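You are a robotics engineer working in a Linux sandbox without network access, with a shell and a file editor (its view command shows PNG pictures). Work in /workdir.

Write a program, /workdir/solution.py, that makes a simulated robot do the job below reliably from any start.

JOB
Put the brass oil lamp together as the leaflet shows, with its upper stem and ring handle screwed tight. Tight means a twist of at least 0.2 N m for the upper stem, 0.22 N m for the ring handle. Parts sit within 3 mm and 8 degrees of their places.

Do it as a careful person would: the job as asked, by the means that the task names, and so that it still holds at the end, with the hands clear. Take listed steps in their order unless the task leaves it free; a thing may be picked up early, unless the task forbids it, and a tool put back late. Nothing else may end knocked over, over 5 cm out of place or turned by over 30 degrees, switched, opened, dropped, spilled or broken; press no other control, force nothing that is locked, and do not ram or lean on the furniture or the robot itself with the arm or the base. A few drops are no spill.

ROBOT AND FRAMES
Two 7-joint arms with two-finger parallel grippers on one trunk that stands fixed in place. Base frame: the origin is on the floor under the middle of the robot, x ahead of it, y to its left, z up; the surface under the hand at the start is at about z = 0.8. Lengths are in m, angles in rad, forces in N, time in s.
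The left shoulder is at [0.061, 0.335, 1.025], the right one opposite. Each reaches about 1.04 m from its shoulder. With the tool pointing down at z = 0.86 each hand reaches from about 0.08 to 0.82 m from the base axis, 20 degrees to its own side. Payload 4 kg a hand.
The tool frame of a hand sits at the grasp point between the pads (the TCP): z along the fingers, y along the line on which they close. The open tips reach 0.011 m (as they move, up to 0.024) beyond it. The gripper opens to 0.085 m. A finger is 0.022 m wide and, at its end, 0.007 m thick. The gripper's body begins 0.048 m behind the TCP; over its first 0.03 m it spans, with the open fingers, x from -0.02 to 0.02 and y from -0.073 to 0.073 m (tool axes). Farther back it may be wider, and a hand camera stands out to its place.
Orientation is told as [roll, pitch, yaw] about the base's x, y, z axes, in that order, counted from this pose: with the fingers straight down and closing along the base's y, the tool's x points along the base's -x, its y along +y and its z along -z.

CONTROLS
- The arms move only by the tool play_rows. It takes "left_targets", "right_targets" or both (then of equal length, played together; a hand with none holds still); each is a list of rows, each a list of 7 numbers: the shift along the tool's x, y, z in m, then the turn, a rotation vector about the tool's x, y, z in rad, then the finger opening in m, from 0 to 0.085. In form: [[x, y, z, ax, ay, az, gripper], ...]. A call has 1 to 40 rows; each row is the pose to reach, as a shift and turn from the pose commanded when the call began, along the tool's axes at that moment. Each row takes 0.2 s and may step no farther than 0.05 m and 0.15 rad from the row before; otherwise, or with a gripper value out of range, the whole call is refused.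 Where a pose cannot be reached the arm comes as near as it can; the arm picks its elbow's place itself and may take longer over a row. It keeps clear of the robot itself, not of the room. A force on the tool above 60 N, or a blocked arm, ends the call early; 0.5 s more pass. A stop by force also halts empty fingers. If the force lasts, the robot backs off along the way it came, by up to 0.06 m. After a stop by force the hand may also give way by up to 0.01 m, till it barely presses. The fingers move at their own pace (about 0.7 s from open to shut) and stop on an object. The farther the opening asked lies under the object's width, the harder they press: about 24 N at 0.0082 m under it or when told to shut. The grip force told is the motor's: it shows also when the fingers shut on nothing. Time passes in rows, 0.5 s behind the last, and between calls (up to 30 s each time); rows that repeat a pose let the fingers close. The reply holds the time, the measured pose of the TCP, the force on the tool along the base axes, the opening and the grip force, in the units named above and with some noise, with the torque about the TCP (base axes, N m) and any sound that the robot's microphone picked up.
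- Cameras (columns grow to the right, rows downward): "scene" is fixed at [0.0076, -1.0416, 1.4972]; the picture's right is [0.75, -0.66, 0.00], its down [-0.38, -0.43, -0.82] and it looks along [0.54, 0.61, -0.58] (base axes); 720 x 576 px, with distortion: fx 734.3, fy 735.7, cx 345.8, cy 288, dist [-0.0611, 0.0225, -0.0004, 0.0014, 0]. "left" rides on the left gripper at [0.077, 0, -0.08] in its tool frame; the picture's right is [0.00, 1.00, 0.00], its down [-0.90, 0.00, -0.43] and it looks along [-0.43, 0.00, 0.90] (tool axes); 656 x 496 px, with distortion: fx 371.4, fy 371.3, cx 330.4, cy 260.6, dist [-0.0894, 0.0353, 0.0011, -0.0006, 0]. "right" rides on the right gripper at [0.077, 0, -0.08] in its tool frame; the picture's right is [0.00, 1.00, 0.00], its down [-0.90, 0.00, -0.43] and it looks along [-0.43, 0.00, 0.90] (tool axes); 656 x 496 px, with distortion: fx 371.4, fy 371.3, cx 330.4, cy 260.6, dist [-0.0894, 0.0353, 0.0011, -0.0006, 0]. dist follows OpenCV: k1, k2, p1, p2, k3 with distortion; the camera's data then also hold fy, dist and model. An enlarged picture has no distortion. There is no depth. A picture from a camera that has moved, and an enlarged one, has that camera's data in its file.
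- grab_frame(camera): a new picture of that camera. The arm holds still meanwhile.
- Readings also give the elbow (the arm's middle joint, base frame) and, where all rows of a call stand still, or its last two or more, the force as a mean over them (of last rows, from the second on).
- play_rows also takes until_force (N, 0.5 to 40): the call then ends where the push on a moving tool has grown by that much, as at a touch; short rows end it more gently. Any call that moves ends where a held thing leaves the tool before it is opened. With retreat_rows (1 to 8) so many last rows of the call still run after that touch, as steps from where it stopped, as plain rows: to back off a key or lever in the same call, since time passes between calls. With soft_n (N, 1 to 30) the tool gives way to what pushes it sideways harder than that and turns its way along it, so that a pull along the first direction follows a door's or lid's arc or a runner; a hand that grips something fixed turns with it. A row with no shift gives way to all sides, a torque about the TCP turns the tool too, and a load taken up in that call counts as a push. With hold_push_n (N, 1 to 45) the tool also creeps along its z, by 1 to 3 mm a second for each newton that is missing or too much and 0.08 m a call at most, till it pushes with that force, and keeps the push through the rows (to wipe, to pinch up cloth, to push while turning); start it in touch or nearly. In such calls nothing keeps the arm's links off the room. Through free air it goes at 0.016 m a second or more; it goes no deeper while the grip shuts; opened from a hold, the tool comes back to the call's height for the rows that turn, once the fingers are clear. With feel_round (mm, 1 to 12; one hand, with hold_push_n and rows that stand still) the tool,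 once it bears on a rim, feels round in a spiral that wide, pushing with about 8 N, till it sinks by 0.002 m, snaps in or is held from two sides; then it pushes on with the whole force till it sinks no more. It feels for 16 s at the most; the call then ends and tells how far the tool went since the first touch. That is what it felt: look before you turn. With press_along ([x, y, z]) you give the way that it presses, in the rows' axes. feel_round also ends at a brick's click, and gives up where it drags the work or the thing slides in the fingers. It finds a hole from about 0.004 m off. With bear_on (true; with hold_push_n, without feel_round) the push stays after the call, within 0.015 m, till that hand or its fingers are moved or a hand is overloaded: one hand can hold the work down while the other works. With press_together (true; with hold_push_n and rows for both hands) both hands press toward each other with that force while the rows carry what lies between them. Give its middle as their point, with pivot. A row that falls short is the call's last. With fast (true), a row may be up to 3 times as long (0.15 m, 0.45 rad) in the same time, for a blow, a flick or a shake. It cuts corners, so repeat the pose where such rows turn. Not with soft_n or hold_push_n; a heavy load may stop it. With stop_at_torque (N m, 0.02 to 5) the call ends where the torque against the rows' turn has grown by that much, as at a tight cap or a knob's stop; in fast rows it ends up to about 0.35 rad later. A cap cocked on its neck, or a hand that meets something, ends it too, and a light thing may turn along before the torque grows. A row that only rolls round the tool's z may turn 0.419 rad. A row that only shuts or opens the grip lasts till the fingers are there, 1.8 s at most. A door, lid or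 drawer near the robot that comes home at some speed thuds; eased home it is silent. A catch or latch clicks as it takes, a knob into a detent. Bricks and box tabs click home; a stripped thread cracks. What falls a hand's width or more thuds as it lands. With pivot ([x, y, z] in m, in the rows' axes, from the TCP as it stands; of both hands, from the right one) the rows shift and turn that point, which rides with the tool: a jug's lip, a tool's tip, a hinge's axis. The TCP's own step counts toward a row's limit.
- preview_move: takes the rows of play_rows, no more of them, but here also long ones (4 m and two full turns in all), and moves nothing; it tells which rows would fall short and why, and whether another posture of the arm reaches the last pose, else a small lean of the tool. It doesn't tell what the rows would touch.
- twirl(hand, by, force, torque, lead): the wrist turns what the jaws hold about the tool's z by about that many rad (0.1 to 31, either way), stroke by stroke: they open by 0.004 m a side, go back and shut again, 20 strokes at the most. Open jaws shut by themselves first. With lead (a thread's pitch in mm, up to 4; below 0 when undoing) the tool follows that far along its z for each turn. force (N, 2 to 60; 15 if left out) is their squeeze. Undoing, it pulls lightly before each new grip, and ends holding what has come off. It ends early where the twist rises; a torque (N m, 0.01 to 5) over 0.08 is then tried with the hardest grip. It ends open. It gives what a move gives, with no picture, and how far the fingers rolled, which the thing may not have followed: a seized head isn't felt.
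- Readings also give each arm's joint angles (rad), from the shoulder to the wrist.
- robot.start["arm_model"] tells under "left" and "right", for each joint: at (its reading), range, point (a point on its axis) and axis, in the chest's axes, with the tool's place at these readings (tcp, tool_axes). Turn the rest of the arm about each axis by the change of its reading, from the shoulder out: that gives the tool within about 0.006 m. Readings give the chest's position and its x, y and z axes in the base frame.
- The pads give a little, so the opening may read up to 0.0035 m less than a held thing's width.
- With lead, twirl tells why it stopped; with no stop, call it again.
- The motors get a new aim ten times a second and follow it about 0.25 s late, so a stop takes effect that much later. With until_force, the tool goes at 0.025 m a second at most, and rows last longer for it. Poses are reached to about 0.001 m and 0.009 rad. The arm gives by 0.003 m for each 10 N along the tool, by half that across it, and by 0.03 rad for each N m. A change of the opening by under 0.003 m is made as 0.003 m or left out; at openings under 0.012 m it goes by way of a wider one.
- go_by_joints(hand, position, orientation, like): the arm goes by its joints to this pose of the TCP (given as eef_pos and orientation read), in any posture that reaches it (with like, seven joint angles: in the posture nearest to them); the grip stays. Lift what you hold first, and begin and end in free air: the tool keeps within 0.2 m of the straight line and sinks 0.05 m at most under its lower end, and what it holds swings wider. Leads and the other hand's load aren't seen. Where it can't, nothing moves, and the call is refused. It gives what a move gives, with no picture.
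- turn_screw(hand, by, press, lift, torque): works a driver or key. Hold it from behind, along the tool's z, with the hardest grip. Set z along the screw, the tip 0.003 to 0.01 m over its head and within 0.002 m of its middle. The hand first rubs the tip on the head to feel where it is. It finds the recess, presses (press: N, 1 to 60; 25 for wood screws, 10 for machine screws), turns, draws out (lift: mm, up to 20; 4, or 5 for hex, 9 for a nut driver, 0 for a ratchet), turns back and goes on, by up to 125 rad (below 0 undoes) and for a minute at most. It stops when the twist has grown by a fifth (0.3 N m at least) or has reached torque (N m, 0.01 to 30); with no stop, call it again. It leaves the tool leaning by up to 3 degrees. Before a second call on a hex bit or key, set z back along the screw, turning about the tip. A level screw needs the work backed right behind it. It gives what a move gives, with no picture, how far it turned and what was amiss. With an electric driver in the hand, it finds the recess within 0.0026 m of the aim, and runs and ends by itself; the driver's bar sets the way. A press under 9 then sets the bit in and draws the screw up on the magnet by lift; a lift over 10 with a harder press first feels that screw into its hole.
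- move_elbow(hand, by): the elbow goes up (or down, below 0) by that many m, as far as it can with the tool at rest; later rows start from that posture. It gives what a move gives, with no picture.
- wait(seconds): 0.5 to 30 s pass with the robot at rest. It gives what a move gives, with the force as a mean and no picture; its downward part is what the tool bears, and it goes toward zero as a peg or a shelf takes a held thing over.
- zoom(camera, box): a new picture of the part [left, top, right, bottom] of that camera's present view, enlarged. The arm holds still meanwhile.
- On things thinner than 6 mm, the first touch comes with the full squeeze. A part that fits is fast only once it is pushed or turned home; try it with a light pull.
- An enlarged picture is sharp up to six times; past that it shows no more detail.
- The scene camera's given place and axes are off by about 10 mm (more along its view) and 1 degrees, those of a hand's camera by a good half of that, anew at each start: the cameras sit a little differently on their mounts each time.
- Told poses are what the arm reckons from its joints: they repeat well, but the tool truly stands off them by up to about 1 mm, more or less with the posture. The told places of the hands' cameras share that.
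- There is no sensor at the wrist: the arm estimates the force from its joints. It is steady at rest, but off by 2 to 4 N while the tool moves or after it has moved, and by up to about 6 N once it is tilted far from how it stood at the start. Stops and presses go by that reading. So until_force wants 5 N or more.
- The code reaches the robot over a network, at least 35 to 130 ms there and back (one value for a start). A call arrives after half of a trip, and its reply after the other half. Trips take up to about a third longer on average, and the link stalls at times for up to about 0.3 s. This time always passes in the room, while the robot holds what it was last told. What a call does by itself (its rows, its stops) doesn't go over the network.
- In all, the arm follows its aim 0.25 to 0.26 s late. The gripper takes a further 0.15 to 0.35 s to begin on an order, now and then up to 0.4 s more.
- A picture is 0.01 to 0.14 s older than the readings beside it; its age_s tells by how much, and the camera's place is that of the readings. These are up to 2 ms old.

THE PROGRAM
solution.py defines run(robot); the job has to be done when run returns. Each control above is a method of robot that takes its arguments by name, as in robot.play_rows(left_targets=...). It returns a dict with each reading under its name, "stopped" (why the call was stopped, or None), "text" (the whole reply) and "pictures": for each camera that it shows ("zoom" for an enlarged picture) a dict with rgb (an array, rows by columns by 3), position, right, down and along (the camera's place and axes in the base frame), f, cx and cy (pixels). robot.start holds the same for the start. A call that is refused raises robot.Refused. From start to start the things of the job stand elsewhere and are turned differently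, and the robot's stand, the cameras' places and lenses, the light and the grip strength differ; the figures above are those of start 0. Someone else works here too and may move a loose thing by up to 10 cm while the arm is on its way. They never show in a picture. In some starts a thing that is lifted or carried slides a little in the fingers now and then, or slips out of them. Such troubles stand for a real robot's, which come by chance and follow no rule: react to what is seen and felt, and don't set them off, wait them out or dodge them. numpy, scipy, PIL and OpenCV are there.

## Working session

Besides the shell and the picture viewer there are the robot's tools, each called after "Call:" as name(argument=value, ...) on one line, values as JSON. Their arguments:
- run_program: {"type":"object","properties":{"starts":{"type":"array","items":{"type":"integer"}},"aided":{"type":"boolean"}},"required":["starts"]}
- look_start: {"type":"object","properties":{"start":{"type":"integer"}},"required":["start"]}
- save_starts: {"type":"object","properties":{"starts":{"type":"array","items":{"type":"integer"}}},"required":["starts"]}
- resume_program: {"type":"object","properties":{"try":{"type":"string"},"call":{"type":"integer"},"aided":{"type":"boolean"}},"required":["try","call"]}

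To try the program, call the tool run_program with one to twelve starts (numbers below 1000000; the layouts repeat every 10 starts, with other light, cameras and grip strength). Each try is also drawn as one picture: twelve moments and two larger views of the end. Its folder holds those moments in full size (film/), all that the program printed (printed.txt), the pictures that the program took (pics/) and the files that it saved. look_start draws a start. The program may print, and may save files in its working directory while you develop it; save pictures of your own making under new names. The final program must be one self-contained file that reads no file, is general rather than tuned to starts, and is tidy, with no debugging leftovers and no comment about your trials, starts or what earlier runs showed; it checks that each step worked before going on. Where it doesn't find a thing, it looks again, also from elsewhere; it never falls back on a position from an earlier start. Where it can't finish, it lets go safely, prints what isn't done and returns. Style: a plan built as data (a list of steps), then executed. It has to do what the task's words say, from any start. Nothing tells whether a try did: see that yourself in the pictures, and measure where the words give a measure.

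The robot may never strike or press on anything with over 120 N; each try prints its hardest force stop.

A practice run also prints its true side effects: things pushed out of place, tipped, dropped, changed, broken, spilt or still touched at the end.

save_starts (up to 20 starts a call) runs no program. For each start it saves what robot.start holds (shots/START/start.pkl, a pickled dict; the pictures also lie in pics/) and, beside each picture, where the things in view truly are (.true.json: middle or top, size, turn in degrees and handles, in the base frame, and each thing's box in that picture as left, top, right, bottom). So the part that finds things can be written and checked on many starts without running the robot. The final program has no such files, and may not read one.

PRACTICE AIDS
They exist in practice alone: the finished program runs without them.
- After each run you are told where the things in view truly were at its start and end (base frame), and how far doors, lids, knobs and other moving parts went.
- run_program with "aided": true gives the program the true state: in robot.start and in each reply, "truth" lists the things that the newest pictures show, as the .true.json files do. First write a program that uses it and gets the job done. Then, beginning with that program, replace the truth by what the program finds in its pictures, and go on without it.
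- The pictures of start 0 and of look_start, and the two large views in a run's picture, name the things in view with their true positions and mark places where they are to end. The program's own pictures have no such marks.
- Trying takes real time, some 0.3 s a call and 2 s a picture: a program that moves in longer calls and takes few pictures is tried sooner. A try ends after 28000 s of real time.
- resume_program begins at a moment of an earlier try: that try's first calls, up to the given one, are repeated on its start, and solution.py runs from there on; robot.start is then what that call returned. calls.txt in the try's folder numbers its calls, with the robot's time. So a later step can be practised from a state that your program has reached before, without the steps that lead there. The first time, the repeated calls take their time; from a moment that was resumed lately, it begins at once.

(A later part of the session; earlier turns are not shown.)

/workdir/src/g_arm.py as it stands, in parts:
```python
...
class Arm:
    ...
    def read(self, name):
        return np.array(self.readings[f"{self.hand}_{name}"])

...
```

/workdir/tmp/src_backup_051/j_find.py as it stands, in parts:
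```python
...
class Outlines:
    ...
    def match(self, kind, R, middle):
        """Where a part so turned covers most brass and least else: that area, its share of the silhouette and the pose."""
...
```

```bash
cd /workdir; sed -n 930,946p runs/048_start67/log.txt | cut -c1-210; echo; sed -n 752,772p runs/051_start99/log.txt | cut -c1-210; echo; sed -n 626,642p runs/051_start95/log.txt | cut -c1-230; echo; ls runs/041_start51 runs/053_start95
```

```text
# 723 cpu148 gripped 77.10 77.29 39.3
724 t1321 play_rows r n5 [ 17.16  -0.65 -30.95   0.     0.     0.     0.  ]  -> [ 785.6 -376.4  856.8] F [-1.9 -0.6  0.9] M [ 0.11 -0.73  0.06] gap 77.1/39 
725 t1326 go_by_joints r {'position': [0.6, -0.15, 1.2]} -> [ 600.  -149.4 1200.3] F [-2.5  0.   0.4] M [-0.22 -0.59 -0.07] gap 77.1/39 
726 t1330 go_by_joints r {'position': [0.613, 0.152, 0.92]} -> [612.8 152.4 919.7] F [-2.2 -0.5 -0.1] M [-0.11 -0.41  0.03] gap 77.1/40 
727 t1331 play_rows r n2 [-26.83   1.59  47.57  -0.08   0.09  -0.32   0.  ]  -> [612.8 151.2 864.6] F [-1.6 -0.8 -1.6] M [ 0.07 -0.37  0.08] gap 77.1/40 
728 t1332 play_rows r n1 [ 1.04 -0.21  0.1   0.11 -0.13  0.29  0.  ]  -> [613.4 152.1 865.7] F [-0.7  0.1 -2. ] M [-0.04 -0.26  0.11] gap 77.1/40 
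729 t1335 play_rows r n16 [-15.46   0.12  27.66   0.08  -0.01   0.23   0.  ] {'until_force': 7} -> [613.  152.1 835.2] F [-3.5  0.6  0.9] M [-0.29 -0.58 -0.07] gap 77.1/40 
730 t1336 play_rows r n1 [ 0.  0.  0.  0.  0.  0. 85.]  -> [613.  152.2 834.2] F [-2.9  0.7  0.5] M [-0.25 -0.62  0.04] gap 85.3/0 
731 t1338 play_rows r n4 [  0.11  -0.03 -45.     0.     0.     0.    85.  ]  -> [604.6 132.1 873.6] F [-2.2  0.3  1.2] M [-0.34 -0.42 -0.12] gap 85.3/0 
# 731 cpu149 sites 1 (upper stem)
732 t1342 go_by_joints r {'position': [0.587, -0.124, 0.989]} -> [ 587.2 -124.   989.4] F [-1.  -0.6  0.5] M [-0.05 -0.24 -0.09] gap 85.3/0 
    TEXT heard: thud, thud, thud, thud
733 t1345 go_by_joints r {'position': [0.504, -0.253, 1.153]} -> [ 502.9 -253.4 1153. ] F [-1.4  0.1 -1.4] M [ 0.1  -0.4  -0.21] gap 85.3/0 
734 t1348 play_rows l n7 [141.35  94.38  99.19   0.22  20.08  -0.15  85.  ]  -> [584.6 222.5 981.7] F [0.9 2.3 1.9] M [ 0.18  0.21 -0.15] gap 85.3/0 
735 zoom l {'box': [217, 95, 429, 255]}
736 t1353 go_by_joints l {'position': [0.574, 0.162, 0.971]} -> [574.1 161.4 971.2] F [-0.6  0.4  0.7] M [ 0.01 -0.01 -0.01] gap 85.3/0 
737 t1357 go_by_joints l {'position': [0.615, 0.138, 0.997]} -> [614.6 138.6 997.6] F [ 0.9 -0.1  0.2] M [0.06 0.18 0.06] gap 85.3/0 

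550 t1048 go_by_joints r {'position': [0.562, 0.052, 1.2]} -> [ 561.8   52.5 1199.8] F [-0.4  3.6 -2.1] M [-0.16  0.08  0.27] gap 25.7/24 
551 t1050 play_rows r n7 [-190.7     1.04   50.38   -0.2    -0.12   -0.23    0.  ]  -> [ 562.6   51.9 1002.9] F [ 0.3  4.1 -1.3] M [-0.18 -0.03  0.5 ] gap 25.7/23 
552 t1051 play_rows r n1 [-0.18 -0.72  0.61  0.34 -0.11 -0.06  0.  ]  -> [ 562.1   52.  1002.3] F [ 0.1  4.  -2.2] M [-0.11  0.03  0.48] gap 25.7/24 
553 t1052 play_rows r n4 [16.2  16.82 59.59  0.    0.    0.    0.  ]  -> [ 562.2  116.4 1002.9] F [ 0.1  4.1 -2.8] M [-0.09 -0.11  0.48] gap 25.7/24 
554 zoom r {'box': [0, 0, 656, 496]}
555 zoom l {'box': [228, 125, 443, 288]}
# 555 cpu169 line up [ 0.21 -0.56  0.  ] [-0.05  0.46  0.11] (0.93 0.00 0.58 0.67)
# 555 cpu169 poor sight [0.81 0.66] [nan nan]
# 555 cpu170 sight upper stem [0.81 0.66] [ 1.33 -0.24  1.45] [0.42 0.83 0.63] lamp [nan nan] [0. 0.] [0. 0. 0.] 0.00
556 t1055 play_rows r n7 [-21.84 -17.01 -60.53  -0.63  -0.6   -0.46   0.  ]  -> [563.2  49.6 997.8] F [-1.2  5.7 -0.7] M [-0.48  0.03  0.44] gap 25.7/24 
557 t1056 play_rows r n4 [-5.72 -0.48  2.2  -0.22 -0.16  0.07  0.  ]  -> [561.3  50.4 991.7] F [-0.9  5.  -1.4] M [-0.28 -0.09  0.54] gap 25.7/24 
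# 557 cpu170 over [-1.36  0.35  0.01]
558 t1060 play_rows r n13 [-11.76   1.08   2.61   0.34  -0.04  -0.08   0.  ] {'until_force': 6} -> [562.4  51.4 981. ] F [-1.3  6.9  0.5] M [-0.27 -0.05  0.6 ] gap 25.7/24 
# 558 cpu170 entry False [-0.26  1.35 -6.69]
559 t1061 play_rows r n2 [-1.64 -0.11 -0.96  0.07  0.19  0.07  0.  ] {'until_force': 10} -> [562.5  51.4 980.9] F [-2.3  7.   2.9] M [-0.16 -0.01  0.5 ] gap 25.7/24 
    TEXT heard: thud, thud
# 559 cpu170 slide False [-0.16  1.35  0.21]
560 zoom l {'box': [268, 169, 377, 252]}
561 t1062 play_rows r n1 [ 0.   0.   0.   0.   0.   0.  44.2]  -> [562.5  51.3 980.9] F [-0.1  4.2 -0.7] M [-0.22 -0.02  0.51] gap 44.9/0 
562 t1064 play_rows r n4 [ -0.53   0.21 -45.     0.     0.     0.    44.2 ]  -> [574.7   6.5 990. ] F [-1.7  4.3 -0.5] M [-0.14  0.05  0.31] gap 44.9/0 
563 zoom l {'box': [179, 85, 465, 301]}

# 447 cpu128 pick oil font right [0.55] [383.] [0.21 1.67 0.04] -0.21
448 t766 play_rows r n1 [ 0.65 -0.16  2.69 -0.37  0.15 -0.06 39.  ]  -> [524.  -17.8 929.7] F [-0.2 -1.  -1.6] M [ 0.37 -0.28  0.45] gap 39.1/0 
449 t768 play_rows r n9 [-0.29  0.57 44.67 -0.03  0.21 -0.06 39.  ] {'until_force': 12} -> [532.6  26.2 928.6] F [-1.2 -1.2 -0.9] M [ 0.27 -0.37  0.37] gap 39.1/0 
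450 t769 play_rows r n1 [0. 0. 0. 0. 0. 0. 0.]  -> [532.5  26.1 928.9] F [-1.  -1.4 -1.3] M [ 0.25 -0.37  0.4 ] gap 17.7/20 
# 450 cpu128 braced 17.70 19.5 [-1.  -1.4 -1.3]
451 t771 play_rows l n1 [ 0.  0.  0.  0.  0.  0. 23.]  -> [563.5  93.9 997.9] F [-1.6  1.   2.8] M [-0.25 -0.47  0.01] gap 25.5/19 
452 t775 play_rows l n8 [  0.     0.     0.     0.     0.   171.58  23.  ] {'stop_at_torque': 0.25} -> [563.7  93.9 997.4] F [2.3 1.4 1.5] M [-0.08 -0.17 -0.12] gap 25.5/18 
    TEXT heard: thud, thud
453 t776 play_rows l n1 [ 0.  0.  0.  0.  0.  0. 44.]  -> [563.3  93.5 997.7] F [-1.6  1.3  2.6] M [-0.23 -0.24 -0.18] gap 43.5/0 
# 453 cpu128 wring 3.14 0.25 False 3.00 twist 0.06 [564.01  93.88] 4.63 wound 0.48 25.50 18.0
454 t779 play_rows l n8 [  -0.     -0.     -0.     -0.     -0.   -180.01   44.  ]  -> [563.   92.9 998. ] F [-1.8  0.5  1.2] M [-0.02 -0.46 -0.14] gap 44.1/0 
455 t780 play_rows l n1 [ 0.49 -1.07  0.82  0.    0.    0.   44.  ]  -> [563.9  94.9 996. ] F [-1.5  0.7  1.8] M [-0.11 -0.38 -0.2 ] gap 44.1/0 
456 t785 play_rows l n1 [ 0.  0.  0.  0.  0.  0. 23.]  -> [563.7  94.2 997.1] F [-2.2 -1.   3.1] M [-0.34 -0.47 -0.29] gap 25.5/5 
457 t786 play_rows l n7 [  0.     0.     0.     0.     0.   141.61  23.  ] {'stop_at_torque': 0.25} -> [563.   94.4 996.3] F [-1.  -1.2  0.4] M [-0.16 -0.17 -0.06] gap 25.5/5 stopped in row 2 (left hand): the torque grew by the am
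458 t787 play_rows l n1 [ 0.  0.  0.  0.  0.  0. 44.]  -> [563.   94.4 996.3] F [-1.5  0.2  1.7] M [-0.09 -0.4  -0.1 ] gap 44.4/0 
# 458 cpu128 wring 3.14 0.25 True 0.24 twist 0.04 [564.01  93.88] 3.53 wound 0.52 25.50 4.7
459 t791 play_rows l n8 [  -0.     -0.     -0.     -0.     -0.   -180.01   44.  ]  -> [563.3  94.2 996.3] F [-2.2  1.2  0.8] M [-0.23 -0.46 -0.02] gap 44.4/0 

runs/041_start51:
calls.txt
film.png
log.txt
printed.txt
solution.py

runs/053_start95:
calls.txt
film
film.png
log.txt
pics
printed.txt
solution.py
views.pkl
```

```bash
cd /workdir; ls runs/052* runs/041_start51/pics 2>/dev/null | head -20; cat runs/041_start51/printed.txt | head -30 | cut -c1-250; tail -30 runs/041_start51/log.txt | cut -c1-250
```

```text
Traceback (most recent call last):
  File "solution.py", line 2678, in run
    r = rows(robot, by, 0.449 if k else 0.418, 0.044, **k)
  File "solution.py", line 2648, in rows
    return play(robot, np.outer(a, (0, 0, lead / (2 * np.pi), 0, 0, 1)), grip, **k)
  File "solution.py", line 2642, in play
    r = robot.play_rows(**{hand + "_targets": np.c_[R, np.full(len(R), grip)].tolist()}, **k)
  File "solution.py", line 2568, in call
    opts = {k: (np.round(v, 3).tolist() if not isinstance(v, str) else v) for k, v in a.items() if "targets" not in k and k not in ("hand", "camera", "like", "orientation")}
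                ~~~~~~~~^^^^^^
numpy._core._exceptions._UFuncOutputCastingError: Cannot cast ufunc 'multiply' output from dtype('float64') to dtype('bool') with casting rule 'same_kind'
1 zoom l {'box': [196, 125, 465, 328]}
2 t842 play_rows r n1 [ 0.  0.  2.  0.  0.  0. 44.]  -> [583.1 -35.3 997.5] F [-0.7 -1.3  0. ] M [ 0.22 -0.37 -0.06] gap 44.7/0 
3 t843 play_rows r n1 [ 0.  0.  0.  0.  0.  0. 23.]  -> [583.3 -35.6 997.3] F [-0.8 -1.9 -0.5] M [ 0.29 -0.37 -0.09] gap 25.5/18 
4 zoom l {'box': [196, 125, 465, 328]}
5 t844 wait r {'seconds': 0.5} -> [583.3 -35.6 997.3] F [-0.8 -1.7 -0.6] M [ 0.26 -0.37 -0.1 ] gap 25.5/18 
6 zoom l {'box': [196, 125, 465, 328]}
7 t846 wait r {'seconds': 1} -> [583.3 -35.6 997.3] F [-0.8 -1.6 -0.6] M [ 0.26 -0.37 -0.07] gap 25.5/17 
8 zoom l {'box': [196, 125, 465, 328]}
9 t848 wait r {'seconds': 2} -> [583.3 -35.6 997.3] F [-0.9 -1.7 -0.6] M [ 0.28 -0.36 -0.1 ] gap 25.5/17 
10 zoom l {'box': [196, 125, 465, 328]}
11 t853 wait r {'seconds': 4} -> [583.3 -35.6 997.3] F [-0.9 -1.7 -0.6] M [ 0.29 -0.34 -0.1 ] gap 25.5/18 
12 zoom l {'box': [196, 125, 465, 328]}
13 t854 play_rows r n1 [ 0.  0.  0.  0.  0.  0. 44.]  -> [583.3 -35.7 997.3] F [-0.8 -1.8 -0.7] M [ 0.29 -0.34 -0.09] gap 44.1/0 
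14 zoom l {'box': [196, 125, 465, 328]}
15 t856 play_rows r n1 [ 0.  0.  0.  0.  0.  0. 23.]  -> [583.3 -35.6 997.4] F [-1.1 -1.6 -0.7] M [ 0.24 -0.37 -0.08] gap 25.5/18 
16 zoom l {'box': [196, 125, 465, 328]}
# 16 cpu1 KICK (closed 1) ((-147 891) (-30 920) (-92 946) (-151 946) (72 946) (-121 946) (127 950)) ((-147 891) (-18 920) (-24 948) (-133 948) (71 946) (-105 947) (127 950))
17 t857 play_rows r n1 [ 0.  0.  0.  0.  0.  0. 44.]  -> [583.3 -35.6 997.4] F [-1.  -1.8 -0.8] M [ 0.25 -0.34 -0.08] gap 44.1/0 
18 t858 wait r {'seconds': 0.5} -> [583.3 -35.6 997.4] F [-1.  -1.9 -0.7] M [ 0.28 -0.39 -0.09] gap 44.1/0 
19 t860 play_rows r n6 [  0.     0.     0.     0.     0.   143.25  44.  ]  -> [582.8 -35.4 996.6] F [-0.5 -2.1 -2.1] M [ 0.27  0.01 -0.1 ] gap 44.1/0 
# 19 cpu1 speed 2.50 {} 2.70 -2.13
20 t862 wait r {'seconds': 0.5} -> [582.9 -35.4 996.9] F [-0.5 -2.2 -2. ] M [ 0.24  0.01 -0.09] gap 44.1/0 
21 t864 play_rows r n6 [  -0.     -0.     -0.     -0.     -0.   -143.25   44.  ]  -> [583.5 -36.4 996.6] F [-0.3 -2.  -1.7] M [ 0.24 -0.17 -0.13] gap 44.1/0 
# 21 cpu1 speed -2.50 {} 2.40 -0.31
22 t865 wait r {'seconds': 0.5} -> [583.2 -36.1 996.6] F [-0.4 -1.3 -1.6] M [ 0.06 -0.19 -0.11] gap 44.1/0 
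```

```bash
cd /workdir; cat > tmp/s60.py <<'E'
import re,glob,numpy as np
for r in sorted(glob.glob('runs/0[345][0-9]_start*')):
    if r[5:8] not in('031','036','048','049','050','051'): continue
    L=open(r+'/log.txt').read().split('\n')
    out=[];last=None;ev=''
    kinds={}
    for l in L:
        m=re.match(r'# \d+ cpu\d+ sight (\w+ ?\w*) \[',l)
        if m: last=m.group(1)
        m=re.match(r'# \d+ cpu\d+ (entry|slide) (\w+) \[(.*)\]',l)
        if m and last:
            v=np.array(m.group(3).split(),float)
            kinds.setdefault(last,[]).append((m.group(1),m.group(2),v))
        if 'SETBACK' in l and 'wick holder' in l and 'upper stem' in l: ev='EVENT'
    def f(k):
        x=kinds.get(k,[])
        return ' '.join('%.1f%s'%(np.hypot(*v[:2]),'T' if t=='True' else '') for n,t,v in x if n=='slide' or k=='wick holder' and n=='x')
    print(r[5:],'font',f('oil font'),'| wick',f('wick holder'),'| lid',f('font lid'),'| stem',f('upper stem'),ev)
E
python3 -m tmp.s60
```

```text
031_start40 font 0.3 | wick 0.5 0.2 0.5 0.2 | lid 0.2 | stem  
031_start41 font 0.1 | wick 0.3 0.4 0.6 0.2 | lid 0.5 | stem  EVENT
031_start42 font  | wick  | lid  | stem  
031_start43 font 0.6 | wick 0.5 0.2 0.6 1.0 | lid 0.3 | stem  
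031_start45 font 0.5 | wick 0.3 0.5 0.5 0.1 | lid 0.2 | stem  
036_start50 font 0.4 | wick 0.7 0.6 0.3 0.2 | lid 1.4 | stem  
036_start51 font 0.7 | wick 0.4 0.5 0.3 0.5 | lid 0.3 | stem  EVENT
036_start52 font 0.2 | wick 0.2 0.6 0.3 0.5 | lid 0.4 | stem  
036_start53 font 0.7 | wick 0.4 0.7 0.3 0.6 0.2 | lid 0.2 | stem  EVENT
036_start54 font 0.9 | wick 0.3 0.1 0.3 0.1 | lid 0.3 | stem 0.9 
036_start55 font 0.3 | wick 0.3 0.2 0.3 0.5 | lid 0.3 | stem 0.5 
036_start56 font 0.1 | wick 0.5 0.4 0.3 0.1 | lid 0.2 | stem  
036_start57 font 0.4 | wick 0.3 0.4 0.6 0.1 | lid 0.5 | stem  
036_start58 font 0.4 | wick 0.2 0.4 0.2 0.2 | lid 0.4 | stem  
036_start59 font 0.2 | wick 0.8 0.5 0.4 0.3 | lid 0.5 | stem  
048_start60 font 0.7 | wick 0.2 0.1 0.8 0.2 | lid 0.7 | stem  
048_start61 font 0.2 | wick 0.3 0.2 0.2 0.2 | lid 0.1 | stem  
048_start62 font 0.3 | wick 0.5 0.1 0.5 0.2 | lid 0.7 | stem  
048_start63 font  | wick  | lid  | stem  
048_start64 font 0.7 | wick 0.6 0.2 0.2 0.2 | lid 1.1 | stem  
048_start65 font 0.7 | wick 0.2 0.2 0.2 0.3 | lid 0.3 | stem  
048_start66 font 0.5 | wick 0.2 1.0 0.1 0.5 | lid 0.1 | stem  
048_start67 font 0.7 | wick 0.2 0.4 0.3 0.5 0.8 | lid 0.1 | stem  EVENT
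048_start68 font 0.2 | wick 0.4 0.3 0.4 0.4 0.2 0.1 | lid 0.1 | stem  EVENT
048_start69 font 0.4 | wick 0.4 0.2 0.6 0.6 | lid 0.2 | stem  
049_start70 font 0.7 | wick 0.6 0.3 0.7 0.8 | lid 0.5 | stem  
049_start71 font 0.8 | wick 0.1 0.3 0.4 0.9 | lid 0.6 | stem  
049_start72 font 0.2 | wick 0.1 0.2 0.4 0.9 | lid 0.7 | stem  
049_start73 font 0.4 | wick 0.1 0.3 0.6 0.4 0.1 | lid 0.2 | stem  
049_start74 font 0.5 | wick 0.0 0.4 0.7 0.2 | lid 0.5 | stem  
049_start75 font 0.1 | wick 0.3 0.9 0.2 0.5 | lid 0.6 | stem  
049_start76 font 0.2 | wick 0.1 0.4 0.5 0.7 | lid 0.2 | stem  
049_start77 font 0.2 | wick 0.3 0.3 0.8 1.1 | lid 0.2 | stem  
049_start78 font 0.3 | wick 0.8 0.5 0.2 0.4 | lid 0.2 | stem  
049_start79 font 0.3 | wick 0.5 0.4 0.9 0.3 | lid 0.2 | stem  
050_start80 font 0.2 | wick 1.0 0.9 0.4 0.3 | lid 0.6 | stem  
050_start81 font 0.4 | wick 0.4 0.8 0.9 0.2 | lid 0.2 | stem  
050_start82 font 0.8 | wick 0.8 0.1 0.9 0.2 | lid 0.3 | stem  
050_start83 font 1.0 | wick 0.0 0.1 0.3 0.3 | lid 0.2 | stem  
050_start84 font 0.2 | wick 0.4 0.3 0.9 0.3 | lid 0.3 | stem  
050_start85 font 0.2 | wick 0.3 0.3 0.2 0.3 | lid 0.4 | stem  
050_start86 font 0.5 | wick 0.6 0.4 0.5 0.7 | lid 0.3 | stem  
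050_start87 font 0.9 | wick 0.3 0.7 0.7 0.5 0.6 0.7 | lid 0.4 | stem  EVENT
050_start88 font 0.1 | wick 0.7 0.2 0.3 0.3 | lid 0.8 | stem  
050_start89 font 0.9 | wick 0.3 0.1 0.1 0.3 | lid 0.4 | stem  
051_start90 font  | wick  | lid  | stem  
051_start91 font 0.4 | wick 0.4 0.6 0.7 0.3 | lid 0.9 | stem  
051_start92 font 0.3 | wick 1.5 0.3 0.4 0.8 | lid 0.3 | stem  
051_start93 font 0.4 | wick 0.2 0.6 0.3 0.4 0.5 0.2 | lid 0.3 | stem 0.7 EVENT
051_start94 font 0.3 | wick 0.2 0.6 0.3 0.5 | lid 0.4 | stem  
051_start95 font 0.7 | wick 0.7 0.5 0.5 0.8 0.2 | lid 0.4 | stem  EVENT
051_start96 font 0.5 | wick 0.3 0.6 0.3 0.4 | lid 0.7 | stem 0.7 
051_start97 font 1.0 | wick 0.5 0.2 0.1 0.6 | lid 0.6 | stem  
051_start98 font 0.2 | wick 0.5 0.4 0.4 0.2 | lid 0.6 | stem  
051_start99 font 0.7 | wick 0.2 0.1 0.2 0.5 0.5 0.7 | lid 0.5 | stem 1.4 EVENT
```

```bash
cd /workdir; cat src/l_moves.py src/k_grasp.py
```

```text
# ---------------------------------------------------------------- getting about and choosing where to look from

OUTLOOKS = tool_pose((0, 0, 0), *np.reshape(np.meshgrid(np.arange(16) * np.pi / 8,
                                                       np.array([-50, -30, -10, 15, 35, 55, 75]) * DEG), (2, -1)))
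CLEAR_OF_FINGERS = unit((0, -0.2, 1))


def find_way(space, q):
    """Takes an arm round everything to a posture's tool pose, by a new way whenever it strays; tells whether there was one."""
    arm, goal = space.arm, space.arm.chain.forward(q[None])[0][0]
    for _ in range(4):
        route = space.route(arm.q, q)
        if route is None:
            break
        if all(go_evenly(arm, node) for node in route[1:]) or len(between(arm.T, goal, 0.015)) == 1:
            return True
    return False


def travel(bench, arm, q):
    """Takes an arm to a posture; one that it fails to get to is shunned from then on."""
    try:
        if not find_way(Space(bench, arm), q):
            raise Trouble("there is no free way for the arm")
    except Trouble as trouble:
        arm.shunned += [] if isinstance(trouble, Slip) else [q]
        raise


def make_way(bench, arm):
    if effort(arm.q, arm.rest) > 0.25:
        travel(bench, arm, arm.rest)


def posture_for(arm, tool):
    """An easy posture near the present one that reaches a pose, or None."""
    (q,), (costs,) = arm.chain.postures(tool[None])
    best = np.argmin(costs + 0.15 * effort(q, arm.q))
    path = arm.chain.follow(q[best], [tool]) if np.isfinite(costs[best]) else None
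    return None if path is None else path[-1]


def vantages(bench, arm, centre, radius, distances, worth, without=(), haste=0.35):
    """Free postures in which an arm's camera sees the ball about centre, the best first.

    worth gives a cost for each direction from there to the camera.
    """
    cameras = OUTLOOKS @ CAMERA
    towards, points = -cameras[:, :3, :3] @ CLEAR_OF_FINGERS, bench.cloud([*without, arm.load], 6 * MM) - centre
    along = points @ towards.T
    in_the_way = (along > radius) & (along < max(distances)) & ((points ** 2).sum(1)[:, None] - along ** 2 < (0.8 * radius) ** 2)
    cost = worth(towards) + 3 * np.minimum(in_the_way.sum(0) * (3 * MM / radius) ** 2, 1)
    tools = np.concatenate([shifted(OUTLOOKS, centre + distance * towards - cameras[:, :3, 3]) for distance in distances])
    q, strain = arm.chain.postures(tools)
    cost = np.concatenate([cost + 0.3 * n for n in range(len(distances))])
    cost += 12 * np.maximum((centre[1] - tools[:, 1, 3]) * SIDE[arm.hand], 0)
    total = strain + haste * effort(q, arm.q) + cost[:, None]
    space = Space(bench, arm)
    for k in np.argsort(total.min(1))[:min(40, np.isfinite(total.min(1)).sum())]:
        path = arm.chain.follow(q[k, total[k].argmin()], tools[k:k + 1])
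        if path is not None and space.room(path)[0] > Space.MARGIN:
            yield path[0]


def look_from(bench, arm, postures):
    """Goes to the first of these postures to which there is a free way; tells whether there was one."""
    space = Space(bench, arm)
    return any(find_way(space, q) for q in itertools.islice(postures, 5))


def choose_rest(bench, arm, spot):
    """Has an arm wait from now on at its own side, where its camera watches the lamp at this spot."""
    wanted = unit((-0.3, SIDE[arm.hand], 0.55))
    places = vantages(bench, arm, spot + 0.18 * UP, 0.03, (0.38, 0.42), lambda towards: 4 * angle_between(towards, wanted),
                      [bench.part(FOOT)], haste=0.0)
    arm.rest = next(places, arm.rest)


# ---------------------------------------------------------------- ways to hold a part

PAD_HALF, PAD_LENGTH, PAD_CORNER = 10.8 * MM, 37 * MM, 5.25 * MM
# Grips on a shade that has fallen flat: width and height in mm, turn of the closing line from across it in degrees, cost.
SHADE_EDGES = ((15, 3.5, 0, 0.0), (53.4, 49.5, 0, 0.8), (72.5, 36.25, 90, 1.0), (72.5, 36.25, -90, 1.0))


def on_pad(x, z):
    """How far inside the pad's outline a place lies, with z counted from the fingertip."""
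    side, end = np.abs(x) - PAD_HALF + PAD_CORNER, z + PAD_CORNER
    out = np.hypot(np.maximum(side, 0), np.maximum(end, 0)) + np.minimum(np.maximum(side, end), 0)
    return np.minimum(PAD_CORNER - out, PAD_LENGTH + z)


@dataclass
class Holds:
    """Tool poses in a part's frame with the widths held and how poor each is; any of turns may be applied to them."""
    poses: np.ndarray
    widths: np.ndarray
    costs: np.ndarray
    turns: np.ndarray

    def __getitem__(self, some):
        return Holds(self.poses[some], self.widths[some], self.costs[some], self.turns)

    def fitting(self, kind):
        """Those with which nothing but the pads comes near the part, the best first."""
        fits, openings = np.zeros(len(self.poses), bool), np.ceil(self.widths / MM) * MM + 3 * MM
        for opening in np.unique(openings):
            fits[openings == opening] = hand_room(self.poses[openings == opening], opening, kind.shape.cloud(2.5 * MM), 2 * MM) > 1 * MM
        return self[fits][np.argsort(self.costs[fits])]


def look_alikes(kind, steps=24):
    """The turns of a sort of part that make no difference to a grip."""
    count = kind.turns or steps
    turns = spin(np.arange(count) * 2 * np.pi / count)
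    return np.r_[turns, turns @ pose(np.diag([1.0, -1.0, -1.0]), UP * kind.height)] if kind.flips else turns


def as_resting(thing):
    """The look-alike of a thing's pose that comes nearest to one of its sort's resting rotations."""
    poses = thing.T @ look_alikes(thing.kind, 360)
    return poses[(poses[:, 2, :3] @ np.array(resting(thing.kind))[:, 2].T).max(1).argmax()]


@functools.cache
def grasps(kind, rough=False):
    """The holds by a sort of part's listed grips, from all sides."""
    rows, offsets = [], MM * np.array(list(itertools.product((-8, -5, -2.5, 0, 2.5, 5, 8), (2, 3.5, 5.5, 8, 13))))
    for (width, closing, low, high), pitch in itertools.product([*kind.grips, *kind.rough_grips * rough], range(-120, 181, 5)):
        tip, spots = fingertip(width * MM), np.outer(np.linspace(low, high, 5) * MM, UP)
        middle = pose(rot(UP * (closing - 90) * DEG) @ TOOL_DOWN @ rot(pitch * DEG * EY), spots[2])
        for across, depth in offsets[pitch % 2::2]:
            G = middle @ pose(p=(across, 0, depth - tip))
            x, _, z = apply(inv(G), spots).T
            margins = on_pad(x, z - tip)
            touch = ramp(margins, 0, 4.5 * MM).mean()
            if touch > 0.35 and (rough or margins.max() > 3 * MM):
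                cost = 2.5 * (1 - touch) + 10 * abs(across) + 0.25 * min(abs(pitch - 44) * DEG, 1.5)
                rows.append((G, width * MM, cost))
    return Holds(*map(np.array, zip(*rows)), look_alikes(kind)).fitting(kind)


@functools.cache
def edge_grasps():
    """The holds by a shade's edges with which the pads reach just past its faces."""
    rows = []
    for (width, height, turn, cost), pitch, depth in itertools.product(SHADE_EDGES, range(-160, 161, 5), (2.4, 3.2, 4.2, 6)):
        R = rot(turn * DEG * EX) @ TOOL_DOWN @ rot(pitch * DEG * EY)
        down = R[0] * np.sign(R[0, 2])
        lowest = (np.clip(4 * down[0], -1, 1) * (PAD_HALF - PAD_CORNER), 0, fingertip(width * MM) - PAD_CORNER) + PAD_CORNER * down
        rows.append((pose(R, height * MM * UP) @ pose(p=depth * MM * down - lowest), width * MM, cost + 8 / depth + 0.3 * abs(down[0])))
    return Holds(*map(np.array, zip(*rows)), look_alikes(SHADE)).fitting(SHADE)


def pinches(thing, batches, count=1000):
    """Holds from above for a thing as it lies, wherever the two pads meet it squarely; good enough to shift it."""
    chance, T, shape = np.random.default_rng(0), as_resting(thing), thing.kind.shape
    points, found = shape.cloud(max(1.5 * MM, shape.radius / 20)).astype(np.float32), []
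    for _ in range(batches):
        yaw, tilt, across, depth = chance.uniform((0, -50 * DEG, -9 * MM, 2 * MM), (2 * np.pi, 70 * DEG, 9 * MM, 12 * MM), (count, 4)).T
        lean = rot(np.outer(chance.normal(0, 7 * DEG, count), EX))
        tips = inv(T) @ tool_pose(apply(T, chance.choice(points, count)), yaw, tilt) @ pose(lean, np.c_[across, 0 * yaw, depth])
        x, y, z = np.moveaxis((points - tips[:, None, :3, 3].astype(np.float32)) @ tips[:, :3, :3].astype(np.float32), 2, 0)
        margin = on_pad(x, z)
        ends, margins, centres = [], [], []
        for side in (y, -y):
            ends.append(np.where(margin > 0, side, -1).max(1))
            touched = (margin > 0) & (side > ends[-1][:, None] - 0.3 * MM)
            margins.append(np.where(touched, margin, 0).max(1))
            centres.append(np.c_[(x * touched).sum(1), (z * touched).sum(1)] / np.maximum(touched.sum(1), 1)[:, None])
        widths, margins = sum(ends), np.minimum(*margins)
        skew = np.linalg.norm(centres[0] - centres[1], axis=1) / np.maximum(widths, 5 * MM)
        good = (margins > 2 * MM) & (skew < 0.25) & (widths > 3.5 * MM) & (widths < WIDE_OPEN - 6 * MM)
        shift = np.c_[0 * yaw, (ends[0] - ends[1]) / 2, -fingertip(np.clip(widths, 0, WIDE_OPEN))]
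        found.append([part[good] for part in (tips @ pose(p=shift), widths, 1.5 + 4 * skew + 2 * ramp(margins, 6 * MM, 2 * MM))])
    return Holds(*map(np.concatenate, zip(*found)), np.eye(4)[None]).fitting(thing.kind)


# ---------------------------------------------------------------- choosing how to take a part and put it down

BACK_OFF = np.array([8, 18, 30, 45]) * MM
OVER_GROUND, BESIDE_THINGS = 0.8 * MM, 1.5 * MM
ON_GROUND = -2.2 * MM  # a flat thing is only caught with the fingertips resting on the table


@dataclass
class Goal:
    """Poses at which a part is held, how far it goes straight up from them, and a cost for the tool's poses there."""
    poses: np.ndarray
    rise: float
    cost: callable = lambda tools: 0.0


@dataclass
class Stance:
    """How the hand stands at a part: it comes or goes open by way of back, and laden by way of above."""
    cost: float
    tool: np.ndarray
    part: np.ndarray
    opening: float
    back: np.ndarray
    above: np.ndarray
    q_back: np.ndarray
    q_above: np.ndarray


class Stances:
    """All the ways in which one arm can hold a part at a goal."""

    def __init__(self, bench, arm, thing, goal, holds, widths):
        self.bench, self.arm, self.kind, poses = bench, arm, thing.kind, goal.poses
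        self.poses, self.rise, self.widths = poses, goal.rise, widths
        self.tools, self.floor = poses @ holds[:, None], ON_GROUND if thing.kind is SHADE else OVER_GROUND
        middles = (poses @ pose(p=thing.kind.shape.middle))[:, :3, 3]
        lowest = np.array([(tools[:, 2, :3] @ self.corners(n).T).min(1) + tools[:, 2, 3] for n, tools in enumerate(self.tools)])
        free = lowest > bench.ground(middles, -0.015) + self.floor
        _, first, group = np.unique(np.c_[holds[:, :3, :3].reshape(-1, 9), widths].round(3) + 0.0, True, True, axis=0)
        reach = np.full((len(first), len(poses)), np.inf)
        np.minimum.at(reach, group.ravel(), np.where(free, 0, np.inf))
        for some in np.array_split(np.argwhere(reach == 0), 1 + reach.size // 2000):
            reach[tuple(some.T)] = self.reaches(self.tools[first[some[:, 0]], some[:, 1]])[1].min(1) if len(some) else 0
        self.rough = np.where(free, reach[group.ravel()] + goal.cost(self.tools), np.inf)
        self.bound = self.rough.min(1)
        points = np.concatenate([bench.cloud([thing]), Space.of_arm(arm.other, arm.other.rest, Space.MARGIN)])
        away = cKDTree(middles).query(points)[0]
        self.points = np.r_[points[away < 0.08], thin_out(points[(away >= 0.08) & (away < 0.45)], 8 * MM)]
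        self.tree = cKDTree(self.points)
        self.found = {}

    def corners(self, n):
        return hand_corners(round(self.widths[n] + 2 * MM, 3))

    def reaches(self, tools):
        """Postures for tool poses with their costs; those that the arm has failed to get to cost more."""
        q, low = self.arm.chain.postures(tools)
        high = self.arm.chain.postures(shifted(tools, UP * self.rise))[1]
        shunned = sum(2 * ramp(effort(q, other), 1.0, 0.3) for other in self.arm.shunned)
        across = 3 * ramp(SIDE[self.arm.hand] * tools[:, 1:2, 3], -0.15, -0.35)
        return q, (low + high) / 2 + 0.08 * effort(q, self.arm.q) + across + shunned

    def best(self, n):
        """The best stance with the n-th hold, or None."""
        if n not in self.found:
            self.found[n] = self.search(n)
        return self.found[n]

    def search(self, n):
        options = np.argsort(self.rough[n])[:min(40, np.isfinite(self.rough[n]).sum())]
        clear = self.bench.above_ground(self.tools[n, options], self.corners(n))
        options, clear = options[clear > self.floor], clear[clear > self.floor]
        room = hand_room(self.tools[n, options], self.widths[n] + 6 * MM, self.points, 10 * MM)
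        costs = np.where(room > BESIDE_THINGS, self.rough[n, options] + ramp(clear, 3.5 * MM, OVER_GROUND) ** 2, np.inf)
        bounds, best = costs + self.cramped(room), None
        for k in np.argsort(bounds)[:4]:
            if bounds[k] < (best.cost if best else np.inf):
                stance = self.checked(n, options[k], costs[k])
                best = stance if stance and (not best or stance.cost < best.cost) else best
        return best

    @staticmethod
    def cramped(room):
        return ramp(room, 10 * MM, BESIDE_THINGS) ** 2

    def follow(self, q, tools):
        """The postures along these tool poses if they are easy and free, else None."""
        chain = self.arm.chain
        path = chain.follow(q, tools)
        if path is None or np.isinf(chain.strain(path)).any():
            return None
        return path if self.tree.query(chain.spine(path), distance_upper_bound=0.08)[0].min() > 0.07 else None

    def checked(self, n, k, base_cost):
        tool, width = self.tools[n, k], self.widths[n]
        above = shifted(tool, np.outer(np.linspace(0, self.rise, 2 + int(self.rise / 0.015)), UP))
        laden = hand_room(above, width, self.points, 10 * MM).min()
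        (q,), (costs,) = self.reaches(tool[None])
        paths = (self.follow(start, above[[0, len(above) // 2, -1]]) for start in q[np.argsort(costs)[:min(3, np.isfinite(costs).sum())]])
        rising = next((path for path in paths if path is not None), None) if laden > BESIDE_THINGS else None
        if rising is None:
            return None
        own, best = apply(self.poses[k], self.kind.shape.cloud(3 * MM)), None
        ways = [(-tool[:3, 2], 0.0), (UP, 0.1)]
        ways += [(tool[:3, 0], 0.5), (-tool[:3, 0], 0.5)] if self.rise == 0 else []
        for spare, (way, extra) in itertools.product((18 * MM, 11 * MM, 6 * MM), ways):
            cost = base_cost + extra + 0.7 * ramp(spare, 18 * MM, 6 * MM) ** 2
            if best and cost + self.cramped(laden) >= best.cost:
                continue
            opening, back = min(width + spare, WIDE_OPEN), shifted(tool, np.outer(np.r_[0, BACK_OFF], way))
            room = min(hand_room(back, opening, self.points, 10 * MM).min(), hand_room(back[1:], opening, own, 3 * MM).min() * 4,
                       self.bench.above_ground(back, hand_corners(opening)).min() * 10, laden)
            cost += self.cramped(room)
            leaving = self.follow(rising[0], back[-1:]) if room > BESIDE_THINGS and not (best and cost >= best.cost) else None
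            if leaving is not None:
                best = Stance(cost, tool, self.poses[k], opening, back[-1], above[-1], leaving[-1], rising[-1])
        return best


@dataclass
class Transfer:
    cost: float
    arm: Arm
    thing: Thing
    hold: np.ndarray
    width: float
    pick: Stance
    place: Stance


def plan_transfer(bench, arm, thing, holds, goals, beat=np.inf):
    """The best way for one arm to take a thing by one of these holds to one of these goals, or None."""
    T = as_resting(thing)
    lever = np.cross(T[2, :3], thing.kind.shape.cloud(3 * MM).mean(0) - (holds.poses @ pose(p=0.012 * UP))[:, :3, 3])
    costs = holds.costs + np.linalg.norm(lever, axis=1) / 0.05 * (abs(T[2, 2]) < 0.8 or len(holds.turns) == 1)
    tried = sum((holds.poses[:, :3, :3] * hold[:3, :3]).sum((1, 2)) > 1 + 2 * np.cos(30 * DEG)
                for kind, hand, hold in bench.tried if kind is thing.kind and hand == arm.hand)
    costs = costs + 0.6 * tried ** 3
    picks, best = Stances(bench, arm, thing, Goal(T @ holds.turns, 0.035), holds.poses, holds.widths), None
    for goal in goals:
        some = [n for n in np.nonzero(costs + picks.bound < beat)[0] if picks.found.get(n, True)]
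        if not some:
            break
        places = Stances(bench, arm, thing, goal, holds.poses[some], holds.widths[some])
        bound = (costs + picks.bound)[some] + places.bound
        for m in np.argsort(bound):
            if bound[m] >= beat:
                break
            n = some[m]
            pick = picks.best(n)
            place = pick and costs[n] + pick.cost + places.bound[m] < beat and places.best(m)
            cost = costs[n] + pick.cost + place.cost + 0.15 * max(effort(pick.q_above, place.q_above) - 1.5, 0) if place else np.inf
            if cost < beat:
                best = Transfer(cost, arm, thing, holds.poses[n], holds.widths[n], pick, place)
                beat = 0.9 * best.cost - 0.1
    return best
```

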